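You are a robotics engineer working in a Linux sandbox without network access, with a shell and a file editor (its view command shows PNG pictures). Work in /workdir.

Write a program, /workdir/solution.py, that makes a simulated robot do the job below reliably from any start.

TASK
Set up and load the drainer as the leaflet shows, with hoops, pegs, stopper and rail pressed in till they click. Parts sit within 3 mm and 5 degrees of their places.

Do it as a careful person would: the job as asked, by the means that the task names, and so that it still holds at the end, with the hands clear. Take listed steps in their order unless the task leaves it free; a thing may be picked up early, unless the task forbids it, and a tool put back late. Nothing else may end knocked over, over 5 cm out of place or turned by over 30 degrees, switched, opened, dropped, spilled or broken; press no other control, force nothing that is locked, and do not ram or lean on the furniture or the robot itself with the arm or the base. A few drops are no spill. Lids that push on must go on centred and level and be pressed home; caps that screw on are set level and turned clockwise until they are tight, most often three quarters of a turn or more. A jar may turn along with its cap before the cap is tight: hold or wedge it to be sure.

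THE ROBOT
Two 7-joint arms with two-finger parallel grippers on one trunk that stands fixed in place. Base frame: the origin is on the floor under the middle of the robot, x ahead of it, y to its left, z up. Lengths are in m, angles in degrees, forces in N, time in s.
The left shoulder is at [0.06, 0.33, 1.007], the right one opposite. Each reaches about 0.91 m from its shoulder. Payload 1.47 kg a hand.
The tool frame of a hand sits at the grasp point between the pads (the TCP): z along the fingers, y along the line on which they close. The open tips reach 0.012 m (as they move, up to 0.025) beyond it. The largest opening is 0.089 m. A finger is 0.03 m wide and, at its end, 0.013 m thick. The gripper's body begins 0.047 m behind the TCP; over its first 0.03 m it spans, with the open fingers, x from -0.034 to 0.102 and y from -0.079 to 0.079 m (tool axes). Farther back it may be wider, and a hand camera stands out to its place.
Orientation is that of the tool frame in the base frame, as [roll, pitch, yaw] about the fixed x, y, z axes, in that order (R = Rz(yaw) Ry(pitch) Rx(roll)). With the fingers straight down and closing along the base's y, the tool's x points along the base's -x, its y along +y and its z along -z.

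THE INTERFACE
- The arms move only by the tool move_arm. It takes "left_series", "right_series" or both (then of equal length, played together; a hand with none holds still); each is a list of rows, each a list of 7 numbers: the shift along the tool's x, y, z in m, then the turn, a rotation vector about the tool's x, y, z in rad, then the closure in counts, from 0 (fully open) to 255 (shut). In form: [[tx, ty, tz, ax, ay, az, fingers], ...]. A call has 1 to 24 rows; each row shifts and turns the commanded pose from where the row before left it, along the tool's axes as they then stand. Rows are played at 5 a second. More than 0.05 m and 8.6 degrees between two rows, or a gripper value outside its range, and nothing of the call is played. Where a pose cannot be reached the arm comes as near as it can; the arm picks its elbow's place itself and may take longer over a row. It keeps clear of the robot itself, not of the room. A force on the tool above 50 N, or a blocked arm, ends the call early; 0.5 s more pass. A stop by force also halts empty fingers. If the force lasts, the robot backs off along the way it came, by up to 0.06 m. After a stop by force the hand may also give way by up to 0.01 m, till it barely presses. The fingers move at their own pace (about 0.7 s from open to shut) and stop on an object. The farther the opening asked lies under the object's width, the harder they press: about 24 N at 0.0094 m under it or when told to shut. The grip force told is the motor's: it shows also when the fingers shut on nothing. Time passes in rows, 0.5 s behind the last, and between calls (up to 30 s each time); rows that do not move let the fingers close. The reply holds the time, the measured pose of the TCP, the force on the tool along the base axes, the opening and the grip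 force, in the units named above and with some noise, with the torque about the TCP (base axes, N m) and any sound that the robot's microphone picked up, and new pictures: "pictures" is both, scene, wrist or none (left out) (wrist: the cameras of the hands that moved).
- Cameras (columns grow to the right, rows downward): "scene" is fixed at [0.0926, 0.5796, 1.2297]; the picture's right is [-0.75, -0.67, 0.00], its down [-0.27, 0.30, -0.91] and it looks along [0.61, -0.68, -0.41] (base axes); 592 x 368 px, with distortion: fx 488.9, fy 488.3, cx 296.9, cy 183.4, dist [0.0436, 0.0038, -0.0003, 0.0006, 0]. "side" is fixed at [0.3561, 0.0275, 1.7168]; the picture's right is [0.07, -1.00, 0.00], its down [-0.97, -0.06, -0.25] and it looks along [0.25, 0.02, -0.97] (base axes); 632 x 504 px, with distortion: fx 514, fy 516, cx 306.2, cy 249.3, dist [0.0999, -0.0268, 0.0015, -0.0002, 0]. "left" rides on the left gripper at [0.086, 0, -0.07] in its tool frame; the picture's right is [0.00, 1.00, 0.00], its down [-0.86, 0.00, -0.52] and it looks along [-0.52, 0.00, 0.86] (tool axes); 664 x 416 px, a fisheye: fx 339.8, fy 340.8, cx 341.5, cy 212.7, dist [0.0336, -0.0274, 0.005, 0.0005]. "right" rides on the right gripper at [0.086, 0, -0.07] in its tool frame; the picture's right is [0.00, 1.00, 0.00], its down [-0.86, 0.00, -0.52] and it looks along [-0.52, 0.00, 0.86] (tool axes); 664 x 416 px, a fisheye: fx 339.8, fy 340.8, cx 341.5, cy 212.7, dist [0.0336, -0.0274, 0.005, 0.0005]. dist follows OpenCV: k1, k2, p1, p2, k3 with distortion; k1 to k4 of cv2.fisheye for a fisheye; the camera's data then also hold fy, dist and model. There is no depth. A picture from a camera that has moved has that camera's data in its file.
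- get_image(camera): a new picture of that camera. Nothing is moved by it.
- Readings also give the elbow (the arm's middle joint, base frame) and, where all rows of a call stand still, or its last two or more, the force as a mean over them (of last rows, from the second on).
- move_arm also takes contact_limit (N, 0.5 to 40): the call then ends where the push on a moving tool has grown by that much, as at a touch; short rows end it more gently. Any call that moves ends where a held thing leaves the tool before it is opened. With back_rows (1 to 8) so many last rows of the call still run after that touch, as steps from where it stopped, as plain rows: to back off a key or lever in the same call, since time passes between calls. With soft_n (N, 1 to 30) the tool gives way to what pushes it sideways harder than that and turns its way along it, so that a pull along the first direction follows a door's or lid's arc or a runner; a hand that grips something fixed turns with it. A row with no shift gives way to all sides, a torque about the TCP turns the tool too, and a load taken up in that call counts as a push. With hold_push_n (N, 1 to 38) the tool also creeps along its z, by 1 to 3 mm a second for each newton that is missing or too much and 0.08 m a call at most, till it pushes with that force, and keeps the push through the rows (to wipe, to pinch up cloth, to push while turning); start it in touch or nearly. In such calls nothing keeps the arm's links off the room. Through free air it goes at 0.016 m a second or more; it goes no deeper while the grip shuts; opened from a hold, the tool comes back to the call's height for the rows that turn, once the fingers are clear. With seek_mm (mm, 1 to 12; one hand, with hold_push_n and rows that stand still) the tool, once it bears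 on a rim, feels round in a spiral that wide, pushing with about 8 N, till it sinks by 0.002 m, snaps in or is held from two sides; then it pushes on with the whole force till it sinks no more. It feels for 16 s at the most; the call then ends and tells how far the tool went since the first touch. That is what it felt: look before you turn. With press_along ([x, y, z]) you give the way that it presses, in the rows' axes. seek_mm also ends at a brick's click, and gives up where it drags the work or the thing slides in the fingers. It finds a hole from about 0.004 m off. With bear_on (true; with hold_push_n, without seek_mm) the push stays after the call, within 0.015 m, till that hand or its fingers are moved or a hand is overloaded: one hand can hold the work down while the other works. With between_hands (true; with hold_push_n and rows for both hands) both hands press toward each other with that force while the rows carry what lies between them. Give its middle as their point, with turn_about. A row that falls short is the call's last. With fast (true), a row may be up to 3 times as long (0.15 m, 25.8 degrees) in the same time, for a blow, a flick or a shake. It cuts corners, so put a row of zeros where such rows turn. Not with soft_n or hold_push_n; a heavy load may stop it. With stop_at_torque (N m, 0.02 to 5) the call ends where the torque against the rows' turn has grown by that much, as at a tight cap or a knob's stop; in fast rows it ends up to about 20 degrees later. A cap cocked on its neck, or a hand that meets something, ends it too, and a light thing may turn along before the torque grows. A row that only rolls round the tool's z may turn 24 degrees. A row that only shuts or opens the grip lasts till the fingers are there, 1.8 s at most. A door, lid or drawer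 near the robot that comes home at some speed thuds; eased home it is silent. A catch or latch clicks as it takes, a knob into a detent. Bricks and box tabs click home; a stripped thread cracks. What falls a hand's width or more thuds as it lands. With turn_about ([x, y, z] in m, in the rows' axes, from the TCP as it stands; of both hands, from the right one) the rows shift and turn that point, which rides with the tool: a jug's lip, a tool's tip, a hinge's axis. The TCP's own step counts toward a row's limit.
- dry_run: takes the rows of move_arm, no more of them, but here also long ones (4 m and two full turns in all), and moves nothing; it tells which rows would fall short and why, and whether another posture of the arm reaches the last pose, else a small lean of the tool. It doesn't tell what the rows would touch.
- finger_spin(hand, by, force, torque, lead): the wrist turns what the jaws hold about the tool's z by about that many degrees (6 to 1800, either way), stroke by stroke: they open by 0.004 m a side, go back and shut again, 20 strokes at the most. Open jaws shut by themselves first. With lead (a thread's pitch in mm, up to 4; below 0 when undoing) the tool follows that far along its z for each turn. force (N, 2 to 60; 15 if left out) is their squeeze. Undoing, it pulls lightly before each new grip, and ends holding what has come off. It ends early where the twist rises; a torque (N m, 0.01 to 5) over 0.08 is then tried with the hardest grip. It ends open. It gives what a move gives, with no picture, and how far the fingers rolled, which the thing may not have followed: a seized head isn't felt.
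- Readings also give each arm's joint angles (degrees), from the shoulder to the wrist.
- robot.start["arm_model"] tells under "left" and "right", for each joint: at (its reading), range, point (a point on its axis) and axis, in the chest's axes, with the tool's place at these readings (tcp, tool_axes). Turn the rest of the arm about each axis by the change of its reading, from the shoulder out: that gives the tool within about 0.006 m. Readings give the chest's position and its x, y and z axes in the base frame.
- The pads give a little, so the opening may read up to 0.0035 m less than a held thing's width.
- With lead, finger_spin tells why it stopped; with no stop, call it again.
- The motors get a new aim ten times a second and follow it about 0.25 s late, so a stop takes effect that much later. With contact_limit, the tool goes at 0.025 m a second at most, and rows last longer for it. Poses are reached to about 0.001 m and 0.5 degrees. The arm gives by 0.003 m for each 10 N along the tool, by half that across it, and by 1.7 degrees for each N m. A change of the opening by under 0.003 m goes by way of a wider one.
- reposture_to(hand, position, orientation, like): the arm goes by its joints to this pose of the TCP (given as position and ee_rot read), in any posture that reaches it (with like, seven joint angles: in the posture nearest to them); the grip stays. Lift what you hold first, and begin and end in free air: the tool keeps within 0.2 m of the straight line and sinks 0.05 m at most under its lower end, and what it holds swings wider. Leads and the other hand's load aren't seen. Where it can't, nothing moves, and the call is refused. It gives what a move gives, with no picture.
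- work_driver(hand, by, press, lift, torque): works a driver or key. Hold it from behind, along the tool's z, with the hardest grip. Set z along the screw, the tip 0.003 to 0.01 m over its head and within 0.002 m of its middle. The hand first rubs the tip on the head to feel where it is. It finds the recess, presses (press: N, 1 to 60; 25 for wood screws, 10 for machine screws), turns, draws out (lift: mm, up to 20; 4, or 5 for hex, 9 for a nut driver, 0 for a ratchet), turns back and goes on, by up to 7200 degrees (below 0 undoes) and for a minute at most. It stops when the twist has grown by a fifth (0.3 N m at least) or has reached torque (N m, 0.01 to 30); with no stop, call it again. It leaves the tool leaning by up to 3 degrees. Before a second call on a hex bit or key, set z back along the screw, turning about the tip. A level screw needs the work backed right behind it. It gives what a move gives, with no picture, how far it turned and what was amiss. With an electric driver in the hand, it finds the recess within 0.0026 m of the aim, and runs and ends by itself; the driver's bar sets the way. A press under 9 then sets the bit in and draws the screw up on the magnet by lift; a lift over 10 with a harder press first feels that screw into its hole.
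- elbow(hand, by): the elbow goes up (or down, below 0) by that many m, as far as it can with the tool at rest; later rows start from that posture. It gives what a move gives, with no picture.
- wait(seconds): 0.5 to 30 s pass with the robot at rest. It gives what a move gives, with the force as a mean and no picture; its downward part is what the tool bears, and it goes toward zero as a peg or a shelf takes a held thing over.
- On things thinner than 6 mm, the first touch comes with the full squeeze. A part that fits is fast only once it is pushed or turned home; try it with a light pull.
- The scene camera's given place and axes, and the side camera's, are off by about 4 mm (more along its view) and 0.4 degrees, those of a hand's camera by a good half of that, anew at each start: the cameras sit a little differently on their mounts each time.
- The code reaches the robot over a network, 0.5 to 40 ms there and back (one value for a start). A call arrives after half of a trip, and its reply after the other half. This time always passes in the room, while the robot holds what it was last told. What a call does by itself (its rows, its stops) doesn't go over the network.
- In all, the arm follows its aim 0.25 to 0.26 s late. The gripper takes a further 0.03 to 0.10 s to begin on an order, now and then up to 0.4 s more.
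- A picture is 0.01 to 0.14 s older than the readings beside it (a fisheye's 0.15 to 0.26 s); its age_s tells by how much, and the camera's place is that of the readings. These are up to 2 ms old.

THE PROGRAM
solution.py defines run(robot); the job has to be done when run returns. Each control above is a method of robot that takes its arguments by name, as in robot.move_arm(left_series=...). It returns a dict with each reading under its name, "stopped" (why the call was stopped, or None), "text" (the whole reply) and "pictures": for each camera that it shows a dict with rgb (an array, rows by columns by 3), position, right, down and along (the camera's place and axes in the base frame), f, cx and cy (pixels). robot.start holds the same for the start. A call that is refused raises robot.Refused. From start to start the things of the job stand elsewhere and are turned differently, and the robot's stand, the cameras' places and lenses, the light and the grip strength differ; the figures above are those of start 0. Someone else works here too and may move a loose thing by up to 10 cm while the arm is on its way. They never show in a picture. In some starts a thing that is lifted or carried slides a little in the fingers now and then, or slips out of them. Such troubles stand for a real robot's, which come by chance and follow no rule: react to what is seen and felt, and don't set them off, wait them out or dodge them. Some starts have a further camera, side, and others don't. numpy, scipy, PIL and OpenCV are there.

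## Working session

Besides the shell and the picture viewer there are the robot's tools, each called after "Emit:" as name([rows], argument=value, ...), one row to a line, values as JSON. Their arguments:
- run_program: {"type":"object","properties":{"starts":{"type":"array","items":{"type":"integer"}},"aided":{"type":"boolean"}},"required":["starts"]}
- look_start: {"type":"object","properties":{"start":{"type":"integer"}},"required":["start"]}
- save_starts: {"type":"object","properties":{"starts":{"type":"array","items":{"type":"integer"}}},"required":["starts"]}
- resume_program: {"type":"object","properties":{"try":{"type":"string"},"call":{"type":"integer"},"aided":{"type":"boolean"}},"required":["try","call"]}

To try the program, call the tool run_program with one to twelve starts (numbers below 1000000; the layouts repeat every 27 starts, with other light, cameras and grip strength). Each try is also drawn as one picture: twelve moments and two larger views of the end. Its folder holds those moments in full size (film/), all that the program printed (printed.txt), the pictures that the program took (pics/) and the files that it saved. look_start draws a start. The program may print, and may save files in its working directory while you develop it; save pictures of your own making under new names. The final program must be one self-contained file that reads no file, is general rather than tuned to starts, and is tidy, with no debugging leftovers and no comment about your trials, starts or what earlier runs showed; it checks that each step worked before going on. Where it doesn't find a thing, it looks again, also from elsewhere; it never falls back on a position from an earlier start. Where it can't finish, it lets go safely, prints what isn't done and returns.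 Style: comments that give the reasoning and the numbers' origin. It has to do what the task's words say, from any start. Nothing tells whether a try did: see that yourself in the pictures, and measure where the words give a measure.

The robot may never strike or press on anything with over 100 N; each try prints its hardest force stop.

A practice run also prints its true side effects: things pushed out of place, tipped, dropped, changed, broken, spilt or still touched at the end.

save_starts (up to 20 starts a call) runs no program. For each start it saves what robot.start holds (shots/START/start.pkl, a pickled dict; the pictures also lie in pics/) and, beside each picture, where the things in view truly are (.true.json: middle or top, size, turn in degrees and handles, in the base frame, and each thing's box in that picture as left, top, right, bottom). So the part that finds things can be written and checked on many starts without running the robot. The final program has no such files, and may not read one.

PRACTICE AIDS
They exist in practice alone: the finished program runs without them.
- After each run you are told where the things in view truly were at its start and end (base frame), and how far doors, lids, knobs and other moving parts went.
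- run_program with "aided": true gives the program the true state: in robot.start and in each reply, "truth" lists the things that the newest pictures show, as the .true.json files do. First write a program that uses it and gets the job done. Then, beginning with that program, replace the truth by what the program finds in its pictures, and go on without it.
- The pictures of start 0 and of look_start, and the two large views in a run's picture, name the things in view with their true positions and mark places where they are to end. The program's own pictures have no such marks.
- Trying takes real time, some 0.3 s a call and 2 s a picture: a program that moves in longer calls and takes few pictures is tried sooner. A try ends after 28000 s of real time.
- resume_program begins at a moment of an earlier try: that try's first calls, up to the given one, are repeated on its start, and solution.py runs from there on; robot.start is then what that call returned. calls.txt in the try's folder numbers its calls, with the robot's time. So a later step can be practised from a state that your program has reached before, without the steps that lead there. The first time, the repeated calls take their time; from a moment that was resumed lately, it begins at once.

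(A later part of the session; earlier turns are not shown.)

```bash
cd /workdir && wc -l src/* && cat mk.py && cat ed.py && cat src/1_geometry* src/2_models*
```

```text
  253 src/1_geometry.py
  225 src/2_models.py
  291 src/3_vision.py
  210 src/4_arm.py
  322 src/5_moves.py
  594 src/6_job.py
 1895 total
import sys,glob,os
src=''.join(open(f).read() for f in sorted(glob.glob('/workdir/src/[0-9]_*.py')))
if len(sys.argv)>1 and sys.argv[1]=='final': pass
else:
    src+=open('/workdir/dbg.py').read()
    src+='\nONLY=[%s]'%os.environ.get('ONLY','')
    import pickle
    per={tuple(pickle.load(open('/workdir/shots/%s/start.pkl'%p.split(':')[0],'rb'))['left_position']):eval('[%s]'%p.split(':')[1]) for p in os.environ.get('PER','').split()}
    src+='\nPER=%r'%per
    src+='\nLIMIT=%s'%os.environ.get('LIMIT','1500')
    src+='\nRESUME=%r\n'%((('/workdir/runs/'+sys.argv[1],int(sys.argv[2])) if len(sys.argv)>2 else None),)
    if os.environ.get('EXP'): src+=open('/workdir/'+os.environ['EXP']).read()
compile(src,'s','exec'); open('/workdir/solution.py','w').write(src)
def sub(p,old,new):
    p='/workdir/src/'+[f for f in __import__('os').listdir('/workdir/src') if f.startswith(str(p))][0] if isinstance(p,int) else p
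    s=open(p).read(); assert s.count(old)==1,(s.count(old),old); open(p,'w').write(s.replace(old,new))
def span(p,start,end,new):
    p='/workdir/src/'+[f for f in __import__('os').listdir('/workdir/src') if f.startswith(str(p))][0] if isinstance(p,int) else p
    s=open(p).read(); assert s.count(start)==1,(s.count(start),start); i=s.index(start); k=s.index(end,i+1) if end else len(s); open(p,'w').write(s[:i]+new+s[k:])
"""Set up and load the dish drainer as its leaflet shows.

The program carries a solid model of every part. The hand cameras find the
parts by matching the models' edges, a planner picks a hand and a grip that
are in reach and free of collisions at both ends of each transfer, and every
part is measured again in the hand, over its place, before it is set down.

Lengths are in metres unless they are written with MM or stand in a model,
and poses are 4 x 4 matrices in the robot's base frame.
"""
import functools
import itertools
import re

import cv2
import numpy as np
from scipy.spatial.transform import Rotation

MM = 0.001
EX, EY, EZ = np.eye(3)


# ---------------------------------------------------------------- poses

def unit(v):
    v = np.asarray(v, float)
    return v / np.maximum(np.linalg.norm(v, axis=-1, keepdims=True), 1e-12)


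def pose(turn=np.eye(3), place=(0, 0, 0)):
    """Poses from rotation matrices and positions; both may be stacks."""
    turn, place = np.asarray(turn, float), np.asarray(place, float)
    out = np.zeros(np.broadcast_shapes(turn.shape[:-2], place.shape[:-1]) + (4, 4))
    out[..., :3, :3], out[..., :3, 3], out[..., 3, 3] = turn, place, 1
    return out


def at(x=0.0, y=0.0, z=0.0):
    return pose(place=(x, y, z))


def spin(vector):
    """Rotation matrices from rotation vectors."""
    vector = np.asarray(vector, float)
    flat = Rotation.from_rotvec(vector.reshape(-1, 3)).as_matrix()
    return flat.reshape(vector.shape + (3,))


def spin_of(turn):
    """Rotation vectors from rotation matrices or poses."""
    flat = Rotation.from_matrix(turn[..., :3, :3].reshape(-1, 3, 3)).as_rotvec()
    return flat.reshape(turn.shape[:-2] + (3,))


def about(axis, degrees):
    return pose(spin(np.radians(degrees) * np.asarray(axis, float)))


def inverse(T):
    back = np.swapaxes(T[..., :3, :3], -1, -2)
    out = T.copy()
    out[..., :3, :3], out[..., :3, 3:] = back, -back @ T[..., :3, 3:]
    return out


def apply(T, points):
    """The points moved by a pose; a stack of poses gives a set of points for each."""
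    if T.ndim > 2:
        return np.atleast_2d(points) @ np.swapaxes(T[..., :3, :3], -1, -2) + T[..., None, :3, 3]
    return points @ T[:3, :3].T + T[:3, 3]


def shifted(T, by):
    """The pose moved by a vector given in the base frame."""
    return pose(T[..., :3, :3], T[..., :3, 3] + by)


def angle_between(a, b):
    return np.degrees(np.arccos(np.clip(np.sum(unit(a) * unit(b), -1), -1, 1)))


def swing(a, b):
    """The smallest rotation, as a vector, that takes direction a to b."""
    return unit(np.cross(a, b)) * np.radians(angle_between(a, b))[..., None]


def apart(a, b):
    """The distance between two poses, and the angle between them in degrees."""
    return (np.linalg.norm(a[..., :3, 3] - b[..., :3, 3], axis=-1),
            np.degrees(np.linalg.norm(spin_of(inverse(a) @ b), axis=-1)))


def between(start, goal, shares):
    """The poses at the given shares of the straight way from start to goal."""
    shares = np.asarray(shares)[..., None]
    return pose(spin(shares * spin_of(goal @ inverse(start))) @ start[:3, :3],
                start[:3, 3] + shares * (goal - start)[:3, 3])


def line(start, goal, step=0.04, turn=8.0):
    """Poses on the straight way after start, at most a step and a turn (degrees) apart."""
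    distance, angle = apart(start, goal)
    count = int(max(distance / step, angle / turn)) + 1
    return between(start, goal, np.arange(1, count + 1) / count)


# ---------------------------------------------------------------- shapes
# A solid is convex and is given by two rings of corners, in mm, that run
# anticlockwise seen from above: the lower ring and the upper one.

def ring(outline, z):
    return np.column_stack([outline, np.full(len(outline), float(z))])


def rectangle(half_x, half_y, x=0, y=0, corner=0):
    signs = np.array([(1, 1), (-1, 1), (-1, -1), (1, -1)])
    middles = signs * (half_x - corner, half_y - corner) + (x, y)
    if not corner:
        return middles.astype(float)
    angles = np.radians(90 * np.arange(4)[:, None] + (0, 22.5, 45, 67.5, 90))
    arcs = corner * np.stack([np.cos(angles), np.sin(angles)], -1)
    return (middles[:, None] + arcs).reshape(-1, 2)


def circle(radius, x=0, y=0, sides=24):
    angles = np.arange(sides) * 2 * np.pi / sides
    return np.column_stack([x + radius * np.cos(angles), y + radius * np.sin(angles)])


def prism(outline, z0, z1):
    return ring(outline, z0), ring(outline, z1)


def box(x0, x1, y0, y1, z0, z1):
    return prism(rectangle(abs(x1 - x0) / 2, abs(y1 - y0) / 2,
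                           (x0 + x1) / 2, (y0 + y1) / 2), z0, z1)


def cone(r0, r1, z0, z1, sides=24):
    return ring(circle(r0, sides=sides), z0), ring(circle(r1, sides=sides), z1)


def wall(outer, inner, z0, z1):
    """The wall between two outlines, as one solid for each side."""
    return [prism(np.array([outer[i - 1], outer[i], inner[i], inner[i - 1]]), z0, z1)
            for i in range(len(outer))]


def inside(points, low, high):
    within = (points > low) & (points < high)
    return within[..., 0] & within[..., 1] & within[..., 2]


class Shape:
    """A union of convex solids, with sample points along its edges.

    marks are closed lines on faces that look up (the mouth of a socket, a
    painted line): they show as edges but need no solid of their own.
    bevel gives, for a place (x, y, z) on an edge, the radius to which it is rounded.
    """

    def __init__(self, solids, marks=(), spacing=3.0, bevel=lambda x, y, z: 0 * z):
        self.corners = np.vstack([r for solid in solids for r in solid]) * MM
        self.low, self.high = self.corners.min(0), self.corners.max(0)
        self.middle, self.radius = (self.low + self.high) / 2, np.linalg.norm(self.high - self.low) / 2
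        normals, offsets, lines = [], [], []
        for lower, upper in solids:
            sides = unit(np.cross(np.roll(lower, -1, 0) - lower, upper - lower))
            normals.append(np.vstack([sides, -EZ, EZ]))
            offsets.append(np.r_[np.sum(sides * lower, 1), -lower[0, 2], upper[0, 2]] * MM)
            caps = np.tile(EZ, (len(sides), 1))
            lines += [(lower, np.roll(lower, -1, 0), sides, -caps),
                      (upper, np.roll(upper, -1, 0), sides, caps),
                      (lower, upper, np.roll(sides, 1, 0), sides)]
        self.normals, self.offsets = np.vstack(normals), np.concatenate(offsets)
        self.firsts = np.cumsum([0] + [len(n) for n in normals[:-1]])
        self.spacing = spacing * MM
        if spacing:
            self.sample_edges(lines, marks, spacing)
            self.bevels = bevel(*self.points.T / MM) * ~self.smooth * MM

    def sample_edges(self, lines, marks, spacing):
        """Keep, for each sample, its direction and the two faces that meet there."""
        solid_count = sum(len(line[0]) for line in lines)
        for mark in marks:
            up = np.tile(EZ, (len(mark), 1))
            lines = lines + [(mark, np.roll(mark, -1, 0), up, up)]
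        start, end, first, second = (np.vstack(column) for column in zip(*lines))
        length = np.linalg.norm(end - start, axis=1)
        reached = np.cumsum(length)
        stations = np.arange(spacing / 2, reached[-1], spacing)
        i = np.searchsorted(reached, stations)
        along = unit(end - start)[i]
        points = (end[i] - along * (reached[i] - stations)[:, None]) * MM
        first, second, marked = first[i], second[i], i >= solid_count
        smooth = (angle_between(first, second) < 31) & ~marked
        # Probe the three quarters round an edge that its own solid leaves
        # free. With one or all three filled, two solids merely join there.
        filled = sum((self.distance(points + 0.2 * MM * side) < 0).astype(int)
                     for side in (first - second, second - first, first + second))
        buried = self.distance(points + 0.2 * MM * (first + second)) < 0
        keep = np.where(smooth | marked, ~buried, filled == 0)
        self.points, self.along, self.smooth = points[keep], along[keep], smooth[keep]
        self.first, self.second = first[keep], second[keep]

    def distance(self, points):
        """Signed distance, a little short beyond edges and corners."""
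        heights = self.normals @ points.T - self.offsets[:, None]
        return functools.reduce(np.minimum, (faces.max(0) for faces in np.split(heights, self.firsts[1:])))

    def nearest(self, points, far):
        """For each set of points, the least distance from the shape, up to `far`."""
        close = inside(points, self.low - far, self.high + far)
        distances = np.full(close.shape, far)
        if close.any():
            distances[close] = self.distance(points[close])
        return distances.min(-1, initial=far)

    def hides(self, points, eye):
        """Which points the shape hides from the eye (both in its own frame)."""
        rays = eye - points
        share = np.clip(np.sum((self.middle - points) * rays, 1) / np.sum(rays * rays, 1), 0, 1)
        near = np.linalg.norm(points + share[:, None] * rays - self.middle, axis=1) < self.radius
        hidden = np.zeros(len(points), bool)
        if near.any():
            here = points[near] @ self.normals.T - self.offsets
            there = self.normals @ eye - self.offsets
            with np.errstate(divide="ignore", invalid="ignore"):
                crossing = here / (here - there)
            enters = np.where(here > 0, np.where(there > 0, 2, crossing), 0)
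            leaves = np.where(there > 0, crossing, 1)
            crossed = (np.maximum.reduceat(enters, self.firsts, axis=1)
                       < np.minimum.reduceat(leaves, self.firsts, axis=1))
            outside = np.maximum.reduceat(there, self.firsts) > 0   # not the camera's own case
            hidden[near] = crossed[:, outside].any(1)
        return hidden

    def facing(self, eye):
        """Edge samples that face the eye: sharp creases, and the outline of what is round."""
        rays = eye - self.points
        first, second = np.sum(rays * self.first, 1) > 0, np.sum(rays * self.second, 1) > 0
        return np.flatnonzero(np.where(self.smooth | (self.bevels > 0), first != second, first | second))

    def apparent(self, chosen, eye):
        """Where the samples show: a rounded edge does so where the ray grazes it."""
        points, outward = self.points[chosen], self.first[chosen] + self.second[chosen]
        grazed = unit(np.cross(self.along[chosen], eye - points))
        grazed *= np.sign(np.sum(grazed * outward, 1, keepdims=True))
        return points + self.bevels[chosen, None] * (grazed - outward)

    def skin(self, chosen):
        """The samples lifted just off the surface, so that they do not hide themselves."""
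        return self.points[chosen] + 0.3 * MM * (self.first[chosen] + self.second[chosen])


# ---------------------------------------------------------------- the parts
# All sizes are in mm and were measured on the parts. Each part's frame has its
# origin under its foot and z up, as it stands in the finished drainer.

FLOOR = 8                                   # the tray's floor and the seat of every socket
HOOP_SLOTS = [(-110, 0), (-80, 0), (-50, 0)]
PEG_SOCKETS = [(8, 35), (8, -35)]
DRAIN = (75, -52)
RAIL_SLOT = (117, 15)

BASE = Shape(
    [prism(rectangle(131.5, 71.5, corner=8.5), 0, FLOOR)]
    + wall(rectangle(135, 75, corner=12), rectangle(131.5, 71.5, corner=8.5), 0, 16)
    + [prism(rectangle(9.5, 28.5, *p), FLOOR, 20) for p in HOOP_SLOTS]
    + [box(-120, -40, 31 * s, 36 * s, FLOOR, 30) for s in (1, -1)]
    + [prism(circle(12, *p), FLOOR, 20) for p in PEG_SOCKETS]
    + [prism(circle(12, *DRAIN), FLOOR, 16), prism(rectangle(9.5, 53.5, *RAIL_SLOT), FLOOR, 20)],
    [ring(rectangle(6.7, 25.7, *p), 20) for p in HOOP_SLOTS]
    + [ring(circle(7.7, *p), 20) for p in PEG_SOCKETS]
    + [ring(circle(6.6, *DRAIN), 16), ring(rectangle(6.7, 50.7, *RAIL_SLOT), 20)],
    spacing=4)

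# The parts board, with z = 0 on its top. Its holders are things to keep off.
BOARD_HALF, BOARD_THICKNESS = (330, 140), 12
SAUCER_RACKS = (-196, -261)
HOLDERS = ([(9.5, 28.5, x, -94.5, 8) for x in (-110, -65, -20)]
           + [(9.5, 53.5, 185, 55, 8), (22, 5.2, 240, -85, 25)])
BOARD = Shape(
    [prism(rectangle(*BOARD_HALF), -BOARD_THICKNESS, 0)]
    + [prism(rectangle(*h[:4]), 0, h[4]) for h in HOLDERS]
    + [prism(circle(10.5, x, -94.5), 0, 8) for x in (30, 75)]
    + [box(x + 8 * s, x + 12 * s, 2, 118, 0, 65) for x in SAUCER_RACKS for s in (1, -1)],
    spacing=5)

# What surrounds the board, in its frame: the table, the leaflet that leans back
# behind it, the crate at one end and the kitchen things at the other.
ROOM = Shape([box(-900, 900, -160, 450, -60, -BOARD_THICKNESS),
              (ring(rectangle(215, 103, 0, 247), -BOARD_THICKNESS), ring(rectangle(215, 10, 0, 340), 258)),
              box(348, 750, -101, 290, -BOARD_THICKNESS, 40),
              box(-800, -345, -140, 170, -BOARD_THICKNESS, 60),
              box(-800, -215, 170, 350, -BOARD_THICKNESS, 200)], spacing=15)

HOOP = Shape([box(-6, 6, -25, 25, 0, 17.5), box(-6, 6, -25, 25, 69, 78)]
             + [box(-6, 6, 18 * s, 25 * s, 17.5, 69) for s in (1, -1)],
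             bevel=lambda x, y, z: 2 * ((abs(y) > 24) | (z < 1) | (z > 77)))
PEG = Shape([cone(7, 7, 0, 57), cone(7, 6.3, 57, 57.7)], spacing=2)
STOPPER = Shape([cone(6, 6, 0, 8), cone(8.8, 8.8, 8, 23.6)], spacing=1.5)
RAIL = Shape([box(-6, 6, -50, 50, 0, 15.7)]
             + [box(-2.5, 2.5, 42.4 * s, 48.4 * s, 15.7, 120) for s in (1, -1)]
             + [box(-2.5, 2.5, -42.4, 42.4, z, z + 10) for z in (41.7, 102)])
# The cup's hook is on its +x side; two pairs of ribs form the divider's groove.
CUP = Shape([box(-25.5, 14.5, -34, 34, 0, 3)]
            + [box(x, x + 3, -34, 34, 0, 85) for x in (-28.5, 14.5)]
            + [box(-28.5, 17.5, 34 * s, 37 * s, 0, 85) for s in (1, -1)]
            + [box(14.5, 28.5, -35, 35, 85, 88), box(25.5, 28.5, -35, 35, 72, 85)]
            + [box(x, x + 3.5, 2.4 * s, 5.2 * s, 3, 80) for x in (-25.5, 11) for s in (1, -1)],
            bevel=lambda x, y, z: 5 * ((abs(y) > 36) & (z > 0.1) & (z < 84.9)))
DIVIDER = Shape([box(-18.5, 18.5, -1.5, 1.5, 0, 84), box(-13.5, 13.5, -6, 6, 84, 99)])
# The saucer's z is its axis and points to its hollow side.
SAUCER = Shape([cone(30, 60, 0, 9.5, 48), cone(60, 60, 9.5, 14, 48)],
               [ring(circle(60.1, sides=48), 9.5)], spacing=4)
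GLASS = Shape([cone(28.3, 23.7, 0, 71.5, 36)])    # upside down, mouth at z = 0


def tip_reach(opening):
    """How far the finger tips stand beyond the TCP: the fingers swing on 60 mm links."""
    return np.sqrt(0.06 ** 2 - (opening / 2 - 0.007) ** 2) - 0.035


@functools.lru_cache(maxsize=None)
def hand_shape(opening_mm):
    """The gripper, its camera and the wrist, in the tool frame."""
    half, tip = opening_mm / 2, tip_reach(opening_mm * MM) / MM
    solids = [box(-34, 34, -52, 52, -155, -46), box(-57, -33, -18, 18, -122, -78),
              box(34, 80, -8, 8, -132, -88), box(73, 110, -17, 17, -106, -64), cone(40, 40, -250, -155, 8),
              box(-8, 8, -86, 86, -90, -70), (ring(rectangle(8, 86), -70), ring(rectangle(8, 76), -46))]
    for s in (1, -1):
        solids += [box(-15, 15, s * half, s * (half + 7), tip - 38, tip),
                   box(-12, 12, s * half, s * (half + 13), tip - 40, tip - 10),
                   (ring(rectangle(15, 17, 0, s * (half + 19)), tip - 66),
                    ring(rectangle(15, 7, 0, s * (half + 11)), tip - 38))]
    return Shape(solids, spacing=0)


# Colours as log(red / green), log(blue / green) and log(brightness / the
# picture's median), each with its tolerance. Shade changes only the last.
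COLOURS = {"teal": ((-0.65, -0.05, 0.0), (0.22, 0.15, 1.0)),
           "orange": ((0.52, -0.85, 0.3), (0.15, 0.22, 1.0)),
           "amber": ((0.38, -0.42, -0.2), (0.13, 0.17, 0.7)),
           "blue": ((-0.22, 0.40, -0.2), (0.18, 0.20, 1.0)),
           "black": ((0.03, -0.06, -1.15), (0.15, 0.15, 0.35)),
           "pale": ((0.02, -0.05, 0.65), (0.13, 0.13, 0.5)),
           "brown": ((0.13, -0.11, -0.2), (0.13, 0.13, 0.4))}


def lattice(xs, ys, zs):
    return np.array(list(itertools.product(xs, ys, zs)), float)


LEANS = sorted({s * a for s in (1, -1) for a in (0, 10, 20, 30, 45, 60, 70, 80, 90, 105, 120, 135, 150)})
ALL_ROUND = range(0, 180, 30)


def pinch(point, across, width, cost=0.0, toward=-EZ, leans=LEANS, turns=(0,)):
    """The grips that close on a point (mm) of a part, as (frame, width, cost).

    The hand may lean about the line on which it closes and have its camera on
    either side. It is best along `toward`, the way in which the part is pushed.
    """
    return [(about(EZ, turn) @ pose(np.column_stack([np.cross(y, toward), y, toward]), np.array(point) * MM)
             @ about(EY, lean), width * MM, cost + (lean / 75) ** 2)
            for y in (across, -across) for lean in leans for turn in turns]


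class Kind:
    """What the parts of one kind have in common.

    core: points inside the part (mm) that show its colour from every side.
    stances: the ways it can rest, as turns; the first is how it is laid out.
    twins: the turns about its z that leave it the same (more than two: it is round).
    """

    def __init__(self, name, shape, colour, core, stances=(np.eye(4),), twins=(0,), grips=()):
        self.name, self.shape, self.round = name, shape, len(twins) > 2
        self.colour, self.core = list(COLOURS).index(colour), np.asarray(core, float) * MM
        self.twins = np.array([about(EZ, angle) for angle in twins])
        self.stances = [self.resting(turn) for turn in stances]
        self.frames, self.widths, self.costs = (np.array([g[i] for g in grips]) for i in range(3))

    def resting(self, turn):
        """The pose with that turn in which its middle is over the origin and its lowest corner at z = 0."""
        return shifted(turn, -apply(turn, self.shape.corners)[:, 2].min() * EZ
                       - apply(turn, self.shape.middle) * (1, 1, 0))

    def askew(self):
        """All the ways in which it may lean on other things, about 22 degrees apart."""
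        span = 360 / len(self.twins)
        return [self.resting(about(EY, tilt) @ about(EZ, roll))
                for tilt in np.linspace(0, 180, 9)
                for roll in np.linspace(0, span, int(span * np.sin(np.radians(tilt)) / 25) + 1, endpoint=False)]


UPRIGHT, INVERTED, ROUND = np.eye(4), about(EX, 180), range(0, 360, 30)
TRAY = Kind("base", BASE, "pale", lattice((-25, 40, 95), (-20, 20, 55), (FLOOR,)))
PARTS_BOARD = Kind("board", BOARD, "brown", lattice((-300, -150, 150, 300), (-125, -40), (0,)))
SURROUNDINGS = Kind("room", ROOM, "pale", ())
HOOPS = Kind("hoop", HOOP, "teal",
             np.vstack([lattice((0,), (-21.5, 21.5), (12, 32, 52, 73)), lattice((0,), (-7, 7), (12, 73))]),
             (UPRIGHT, about(EY, 90), about(EX, 90)), (0, 180),
             pinch((0, 0, 72), EX, 12) + pinch((0, 0, 68), EY, 50, 0.5))
PEGS = Kind("peg", PEG, "orange", lattice((0,), (0,), (13, 23, 33, 43, 53)),
            (UPRIGHT, about(EY, 90)), ROUND, pinch((0, 0, 48), EY, 14, turns=ALL_ROUND))
STOPPERS = Kind("stopper", STOPPER, "black", lattice((-4, 4), (-4, 4), (12, 20)),
                (UPRIGHT, about(EY, 90), INVERTED), ROUND, pinch((0, 0, 19), EY, 17.6, turns=ALL_ROUND))
RAILS = Kind("rail", RAIL, "teal", lattice((0,), (-44, -22, 0, 22, 44), (12,)),
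             (UPRIGHT, about(EY, 91.5)), (0, 180),
             pinch((0, 0, 107), EX, 5) + pinch((0, 45.4, 78), EY, 6, 2) + pinch((0, -45.4, 78), EY, 6, 2))
CUPS = Kind("cup", CUP, "pale", lattice((-24, 13), (-32, 0, 32), (40, 80)),
            (UPRIGHT, about(EY, -90), about(EX, 90), about(EX, -90), about(EY, 80), INVERTED),
            grips=pinch((0, 0, 79), EX, 57) + pinch((-5.5, 0, 73), EY, 74, 0.6)
            + pinch((-5.5, 35.5, 77), EY, 3, 1.5) + pinch((-5.5, -35.5, 77), EY, 3, 1.5))
# Held by the very end of its head, the divider goes home with the pads still above the cup.
DIVIDERS = Kind("divider", DIVIDER, "teal",
                np.vstack([lattice((-13, 13), (0,), (6, 30, 54, 78)), lattice((-8, 8), (0,), (92,))]),
                (about(EX, 87), about(EY, 90)), (0, 180),
                pinch((0, 0, 101.5), EX, 27, leans=(-85, -80, 80, 85))
                + pinch((0, 0, 92), EX, 27, 0.3) + pinch((0, 0, 92), EY, 12, 0.3)
                + pinch((0, 0, 62), EX, 37, 0.3) + pinch((8, 0, 62), EY, 3, 0.5) + pinch((-8, 0, 62), EY, 3, 0.5))
# A saucer lines up with the pads, so they must lie on its wall, which slopes by 18 degrees.
SAUCERS = Kind("saucer", SAUCER, "blue", ring(circle(60, sides=24), 12),
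               (about(EY, 90), UPRIGHT, INVERTED), range(0, 360, 15),
               pinch((51, 0, 9), unit((-9.5, 0, 30)), 4.7, toward=unit((-30, 0, -9.5)),
                     leans=(0,), turns=range(0, 360, 15)))
GLASSES = Kind("glass", GLASS, "amber", lattice((-10, 10), (-10, 10), (30, 66)),
               (UPRIGHT, about(EY, 86.3), INVERTED), range(0, 360, 15),
               pinch((0, 0, 65), EY, 49, leans=(-60, -45, -30, -20, -10, 0, 10, 20, 30, 45, 60), turns=range(0, 180, 15)))
CLICKING = (HOOPS, PEGS, STOPPERS, RAILS)


class Thing:
    """One thing in the room, as the program believes it to be."""

    def __init__(self, kind, place):
        self.kind, self.shape, self.pose = kind, kind.shape, place
        self.outlined = None

    def outline(self):
        """Its edge samples in the base frame, and the box round them."""
        if self.outlined is None or self.outlined[0] is not self.pose:
            points = apply(self.pose, self.shape.points)
            self.outlined = self.pose, points, points.min(0) - 2 * MM, points.max(0) + 2 * MM
        return self.outlined[1:]

    @property
    def middle(self):
        return apply(self.pose, self.shape.middle)

    def twin_of(self, goal):
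        """Of the poses in which the thing looks as it would at the goal, the one nearest its own."""
        if self.kind.round:
            return pose(spin(swing(self.pose[:3, 2], goal[:3, 2])) @ self.pose[:3, :3], goal[:3, 3])
        return min(goal @ self.kind.twins, key=lambda twin: apart(self.pose, twin)[1])

    def misfit(self, goal):
        """How far its middle is from where the goal has it, and by how many degrees it is turned."""
        centre = at(*self.shape.middle)
        return apart(self.pose @ centre, self.twin_of(goal) @ centre)


def gaps(shape, places, things, far):
    """For each of the poses, how near the shape comes to any of the things, up to `far`.

    Its corners are held against their faces, and their edges against its faces.
    """
    corners = apply(places, shape.corners)
    low, high = corners.min((0, 1)) - far, corners.max((0, 1)) + far
    least, edges = np.full(len(places), far), [np.zeros((0, 3))]
    for thing in things:
        points, bottom, top = thing.outline()
        if np.all((bottom < high) & (top > low)):
            least = np.minimum(least, thing.shape.nearest(apply(inverse(thing.pose) @ places, shape.corners), far))
            edges.append(points[inside(points, low, high)])
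    return np.minimum(least, shape.nearest(apply(inverse(places), np.vstack(edges)), far))
```

```bash
cd /workdir && cat src/3_vision*
```

```text
# ---------------------------------------------------------------- pictures

def edge_field(image):
    """Edge contrast times (cos, sin) of twice the gradient's angle, from all three colours."""
    gx, gy = (cv2.Scharr(image, cv2.CV_32F, *d, scale=1 / 32) for d in ((1, 0), (0, 1)))
    total = np.ones((1, 3), np.float32)
    field = np.dstack([cv2.transform(gx * gx - gy * gy, total), cv2.transform(2 * gx * gy, total)])
    size = np.sqrt(cv2.magnitude(field[..., 0], field[..., 1])) + 1e-3
    # Contrast is taken relative to the local brightness, so shade counts like sun.
    level = cv2.GaussianBlur(cv2.transform(image, total / 3), (0, 0), 3) + 25
    return field / (size * level)[..., None]


def sample(image, pixels):
    pixels = pixels.astype(np.float32)
    return cv2.remap(image, pixels[..., 0], pixels[..., 1], cv2.INTER_LINEAR)


class Sight:
    """What the camera of an arm sees with the tool at a pose; hands are (shape, pose)."""

    def __init__(self, arm, tool, hands):
        self.arm, self.tool, self.hands = arm, tool, hands

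    @property
    def camera(self):
        return self.tool @ self.arm.mount

    def project(self, points):
        """Pixels of points, by OpenCV's fisheye model."""
        lens, local = self.arm.lens, apply(inverse(self.camera), points)
        aside = np.hypot(local[..., 0], local[..., 1]) + 1e-9
        angle = np.arctan2(aside, local[..., 2])
        bent = angle * np.polyval([*lens["dist"][::-1], 1], angle ** 2)
        scale = (bent / aside)[..., None] * (lens["f"], lens["fy"])
        return local[..., :2] * scale + (lens["cx"], lens["cy"])

    def shows(self, points, blockers=()):
        """Which points lie in the picture and behind neither a hand nor a blocker."""
        camera, pixels = self.camera, self.project(points)
        height, width = self.arm.lens["rgb"].shape[:2]
        seen = np.all((pixels > 6) & (pixels < (width - 6, height - 6)), -1)
        seen &= angle_between(points - camera[:3, 3], camera[:3, 2]) < 58   # the corners are black
        for shape, place in [*self.hands, *blockers]:
            back = inverse(place)
            seen[seen] = ~shape.hides(apply(back, points[seen]), apply(back, camera[:3, 3]))
        return seen


class View(Sight):
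    """A picture that the camera of an arm has taken where it is now."""

    def __init__(self, rgb, arm, hands):
        super().__init__(arm, arm.pose, hands)
        self.image = cv2.GaussianBlur(rgb.astype(np.float32), (0, 0), 0.6)
        self.edges = edge_field(self.image)

    def tints(self):
        """How well each pixel fits each of the colours (0 to 255)."""
        red, green, blue = cv2.split(np.log(self.image + 4))
        measures = np.dstack([red - green, blue - green, green - np.median(green)])
        return np.dstack([255 * np.exp(-0.5 * np.sum(((measures - middle) / spread) ** 2, -1))
                          for middle, spread in np.float32(list(COLOURS.values()))]).astype(np.uint8)


class Trace:
    """The edges of one thing in one view, and the picture's edges near each of them."""

    PEAKS = 5

    def __init__(self, thing, view, scene, window):
        shape, place, camera = thing.shape, thing.pose, view.camera
        eye = apply(inverse(place), camera[:3, 3])
        chosen = shape.facing(eye)
        blockers = [(t.shape, t.pose) for t in scene if t is not thing] + [(shape, place)]
        chosen = chosen[view.shows(apply(place, shape.skin(chosen)), blockers)]
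        self.thing, self.view, self.chosen = thing, view, chosen
        self.points = apply(place, shape.apparent(chosen, eye))
        self.pixels = view.project(self.points)
        if not len(chosen):
            return
        slopes = np.stack([view.project(self.points + 1e-4 * e) - self.pixels
                           for e in np.eye(3)], -1) / 1e-4
        tangent = np.einsum("nij,nj->ni", slopes, shape.along[chosen] @ place[:3, :3].T)
        self.normal = unit(tangent[:, ::-1] * (1, -1))
        self.slope = np.einsum("ni,nij->nj", self.normal, slopes)
        # Errors along an edge go together, so 20 pixels of it count as one reading.
        self.weight = np.linalg.norm(tangent, axis=1) * shape.spacing / 20
        self.find_peaks(window)

    def find_peaks(self, window):
        steps = np.arange(-window, window + 0.1, 0.5)
        nx, ny = self.normal.T
        field = sample(self.view.edges, self.pixels[:, None] + steps[:, None] * self.normal[:, None])
        line = field[..., 0] * (nx * nx - ny * ny)[:, None] + field[..., 1] * (2 * nx * ny)[:, None]
        before, here, after = line[:, :-4], line[:, 2:-2], line[:, 4:]
        is_peak = (here > line[:, 1:-3]) & (here >= line[:, 3:-1])
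        # Grain gives contrasts of up to 0.012; from 0.04 on an edge is beyond doubt.
        strength = np.where(is_peak, np.clip((here - 0.012) / 0.03, 0, 1), 0)
        vertex = 0.5 * (before - after) / np.minimum(before - 2 * here + after, -1e-6)
        best = np.argsort(-strength * here, axis=1)[:, :self.PEAKS]
        self.offsets = np.take_along_axis(steps[2:-2] + np.clip(vertex, -0.5, 0.5), best, 1)
        self.strength = np.take_along_axis(strength, best, 1)

    def slopes_for(self, centre, axes):
        """Pixels across each edge for a shift along, and a turn about, the given axes."""
        return np.hstack([self.slope @ axes, np.cross(self.points - centre, self.slope) @ axes])

    def agreement(self):
        """For each edge sample, how well an edge of the picture lies on it (0 to 1)."""
        return (self.strength * np.exp(-0.5 * (self.offsets / 1.2) ** 2)).max(1)


def traces(things, views, scene, window=3):
    found = (Trace(thing, view, scene, window) for thing in things for view in views)
    return [t for t in found if len(t.chosen) >= 8]


def doubt(shift, turn, axes=np.eye(3), lever=np.zeros(3)):
    """How far a pose may be off: mm along, and degrees about, each of three axes.

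    lever leads from the point about which the thing turns to its middle.
    """
    spread = np.zeros((6, 6))
    spread[:3, :3] = axes * np.asarray(shift) * MM
    spread[3:, 3:] = axes * np.radians(turn)
    spread[:3, 3:] = np.cross(spread[3:, 3:].T, lever).T
    return spread


def settle_edges(slopes, found, start, blur, tries):
    """The most likely unknowns (in units of their doubt), by annealed soft matching.

    Each edge sample is drawn to the picture's edges near it. The pull reaches
    `blur` pixels at first and narrows, so that close parallel edges sort
    themselves out. Several starting guesses are run and the best one is kept.
    """
    offsets, strength, weight = (np.concatenate([getattr(t, k) for t in found])
                                 for k in ("offsets", "strength", "weight"))
    guesses = start + np.random.default_rng(0).normal(size=(tries, len(start))) * 0.8
    guesses[0] = start
    for width in np.geomspace(blur, 0.7, 14):
        misses = offsets - ((guesses - start) @ slopes.T)[..., None]
        pulls = strength * np.exp(-0.5 * (misses / width) ** 2)
        support = pulls.sum(-1) + 0.08
        score = np.log(support) @ weight - 0.5 * np.sum(guesses ** 2, 1)
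        trust = weight / support / width ** 2
        stiffness = slopes.T * (trust * pulls.sum(-1))[:, None] @ slopes + np.eye(len(start))
        force = (trust * (pulls * misses).sum(-1)) @ slopes - guesses
        guesses = guesses + np.linalg.solve(stiffness, force[..., None])[..., 0]
    return guesses[np.argmax(score)]


def fit(doubts, views, scene, window=10, arms=()):
    """Move the things (doubts: thing -> doubt) so that their edges match the views.

    With arms, the mounts of their cameras are fitted as well. The robot's data
    have them about 3 mm and 0.25 degrees off.
    """
    owners = [*doubts, *arms]
    spreads = {**doubts, **{arm: doubt(3.5, 0.3) for arm in arms}}
    first = {**{t: t.pose for t in doubts}, **{arm: arm.mount for arm in arms}}
    slots = {owner: slice(6 * i, 6 * i + 6) for i, owner in enumerate(owners)}
    unknowns = np.zeros(6 * len(owners))
    for reach, tries in ((window, 1 if arms else 12), (max(window / 2, 4), 1), (4, 1)):
        found = traces(doubts, views, scene, reach)
        if not found:
            return []
        rows = []
        for t in found:
            row = np.zeros((len(t.points), len(unknowns)))
            row[:, slots[t.thing]] = t.slopes_for(t.thing.middle, np.eye(3)) @ spreads[t.thing]
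            if t.view.arm in arms:
                camera = t.view.camera
                row[:, slots[t.view.arm]] = (-t.slopes_for(camera[:3, 3], camera[:3, :3])
                                             @ spreads[t.view.arm])
            rows.append(row)
        unknowns = settle_edges(np.vstack(rows), found, unknowns, reach / 3, tries)
        for owner in owners:
            shift, turn = np.split(spreads[owner] @ unknowns[slots[owner]], 2)
            if owner in doubts:
                middle = apply(first[owner], owner.shape.middle)
                owner.pose = pose(spin(turn), middle + shift) @ at(*-middle) @ first[owner]
            else:
                owner.mount = first[owner] @ pose(spin(turn), shift)
    return traces(doubts, views, scene)


def length(found):
    """How much edge is traced, in readings."""
    return sum(t.weight.sum() for t in found)


def match(found):
    """The share of the traced edges that the pictures bear out."""
    return sum(t.agreement() @ t.weight for t in found) / length(found) if found else 0.0


def tint(thing, views, scene):
    """How well the thing's core shows its colour where nothing else hides it."""
    core, values = apply(thing.pose, thing.kind.core), []
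    blockers = [(t.shape, t.pose) for t in scene if t is not thing]
    for view in views:
        seen = view.shows(core + 0.5 * MM * EZ, blockers)
        if seen.any():
            values.append(sample(view.tints[..., thing.kind.colour], view.project(core[seen])[None])[0])
    return np.concatenate(values).mean() / 255 if values else 0.0


class Search:
    """Looks for things by stacking the views, as seen from above, level by level.

    An edge or a colour that really lies at a level falls on the same spot in
    all views; anything higher or lower is smeared out.
    """

    BINS = 8

    def __init__(self, views, low, high, cell):
        self.views, self.cell, self.low = views, cell, np.array(low[:2])
        self.size = 8 * np.ceil((np.array(high[:2]) - self.low) / cell / 8).astype(int)
        self.levels = {}

    def level(self, index):
        """Evidence for edges in each of the directions, then for each colour."""
        if index not in self.levels:
            # Projecting every eighth point is enough: the lens bends smoothly.
            xs, ys = (low + self.cell * (np.arange(-8, n + 8, 8) + 3.5) for low, n in zip(self.low, self.size))
            points = lattice(xs, ys, (index * 2 * self.cell,))
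            edges = tints = count = 0
            for view in self.views:
                coarse = np.column_stack([view.project(points), view.shows(points)])
                fine = cv2.resize(np.float32(coarse).reshape(len(xs), len(ys), 3), None, fx=8, fy=8)[8:-8, 8:-8]
                seen = np.float32(fine[..., 2:] > 0.75)
                field = edge_field(sample(view.image, fine))
                edges = edges + seen * field / (cv2.magnitude(field[..., 0], field[..., 1])[..., None] + 0.04)
                tints, count = tints + seen * sample(view.tints, fine), count + seen
            edges, tints = edges / np.maximum(count, 1.5), tints / np.maximum(count, 1.5) / 255
            angles = 2 * np.pi * np.arange(self.BINS) / self.BINS
            maps = [cv2.dilate(edges @ np.float32([np.cos(a), np.sin(a)]), np.ones((3, 3))) for a in angles]
            self.levels[index] = np.stack(maps + list(np.moveaxis(tints, -1, 0))).astype(np.float16)
        return self.levels[index]

    def template(self, kind, stance):
        """The level edges that show from above, and their directions."""
        shape, eye = kind.shape, apply(inverse(stance), np.array([0.01, 0.02, 2.0]))
        chosen = shape.facing(eye)
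        chosen = chosen[~shape.hides(shape.skin(chosen), eye)]
        along = shape.along[chosen] @ stance[:3, :3].T
        level = np.flatnonzero(np.abs(along[:, 2]) < 0.6)
        level = level[np.random.default_rng(0).permutation(len(level))[:90]]
        return apply(stance, shape.points[chosen[level]]), along[level]

    def gather(self, points, channels, cache):
        """The mean evidence under the points, for every place of their origin."""
        total = np.zeros(self.size, np.float32)
        steps = np.round(points / (self.cell, self.cell, 2 * self.cell)).astype(int)
        for (i, j, k), channel in zip(steps, channels):
            if (k, channel) not in cache:
                cache[k, channel] = self.level(k)[channel].astype(np.float32)
            source = cache[k, channel][max(i, 0):max(self.size[0] + i, 0), max(j, 0):max(self.size[1] + j, 0)]
            total[max(-i, 0):, max(-j, 0):][:source.shape[0], :source.shape[1]] += source
        return total / len(points)

    def score(self, kind, option, points, along, core, cache):
        """Edges times colour. A little of each is granted, so that neither rules a place out alone."""
        dx, dy, _ = (along @ option[:3, :3].T).T
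        bins = np.round(-np.arctan2(dy, dx) / np.pi * self.BINS).astype(int) % self.BINS
        return ((self.gather(apply(option, points), bins, cache) + 0.05)
                * (self.gather(apply(option, core), [self.BINS + kind.colour] * len(core), cache) + 0.1))

    def guesses(self, kind, stances, heights):
        """Poses of a kind, resting in one of the stances at one of the heights; the likeliest first."""
        found = []
        for stance in stances:
            points, along = self.template(kind, stance)
            core, cache, plumb = apply(stance, kind.core), {}, abs(stance[2, 2]) > 0.99
            span = 360 / len(kind.twins) if plumb else 360
            turns = int(np.radians(span) * np.hypot(*points.T[:2]).max() / (2.5 * self.cell)) + 1
            turns = 1 if kind.round and plumb else turns
            for z in heights:
                options = [at(z=z) @ about(EZ, yaw) for yaw in np.arange(turns) * span / turns]
                scores = np.array([self.score(kind, option, points, along, core, cache) for option in options])
                best, which = scores.max(0), scores.argmax(0)
                peaks = np.argwhere(best == cv2.dilate(best, np.ones((9, 9))))
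                for cell in sorted(map(tuple, peaks), key=lambda cell: -best[cell])[:10]:
                    found.append((best[cell], at(*self.low + self.cell * np.array(cell)) @ options[which[cell]] @ stance))
        return [place for _, place in sorted(found, key=lambda entry: -entry[0])]
```

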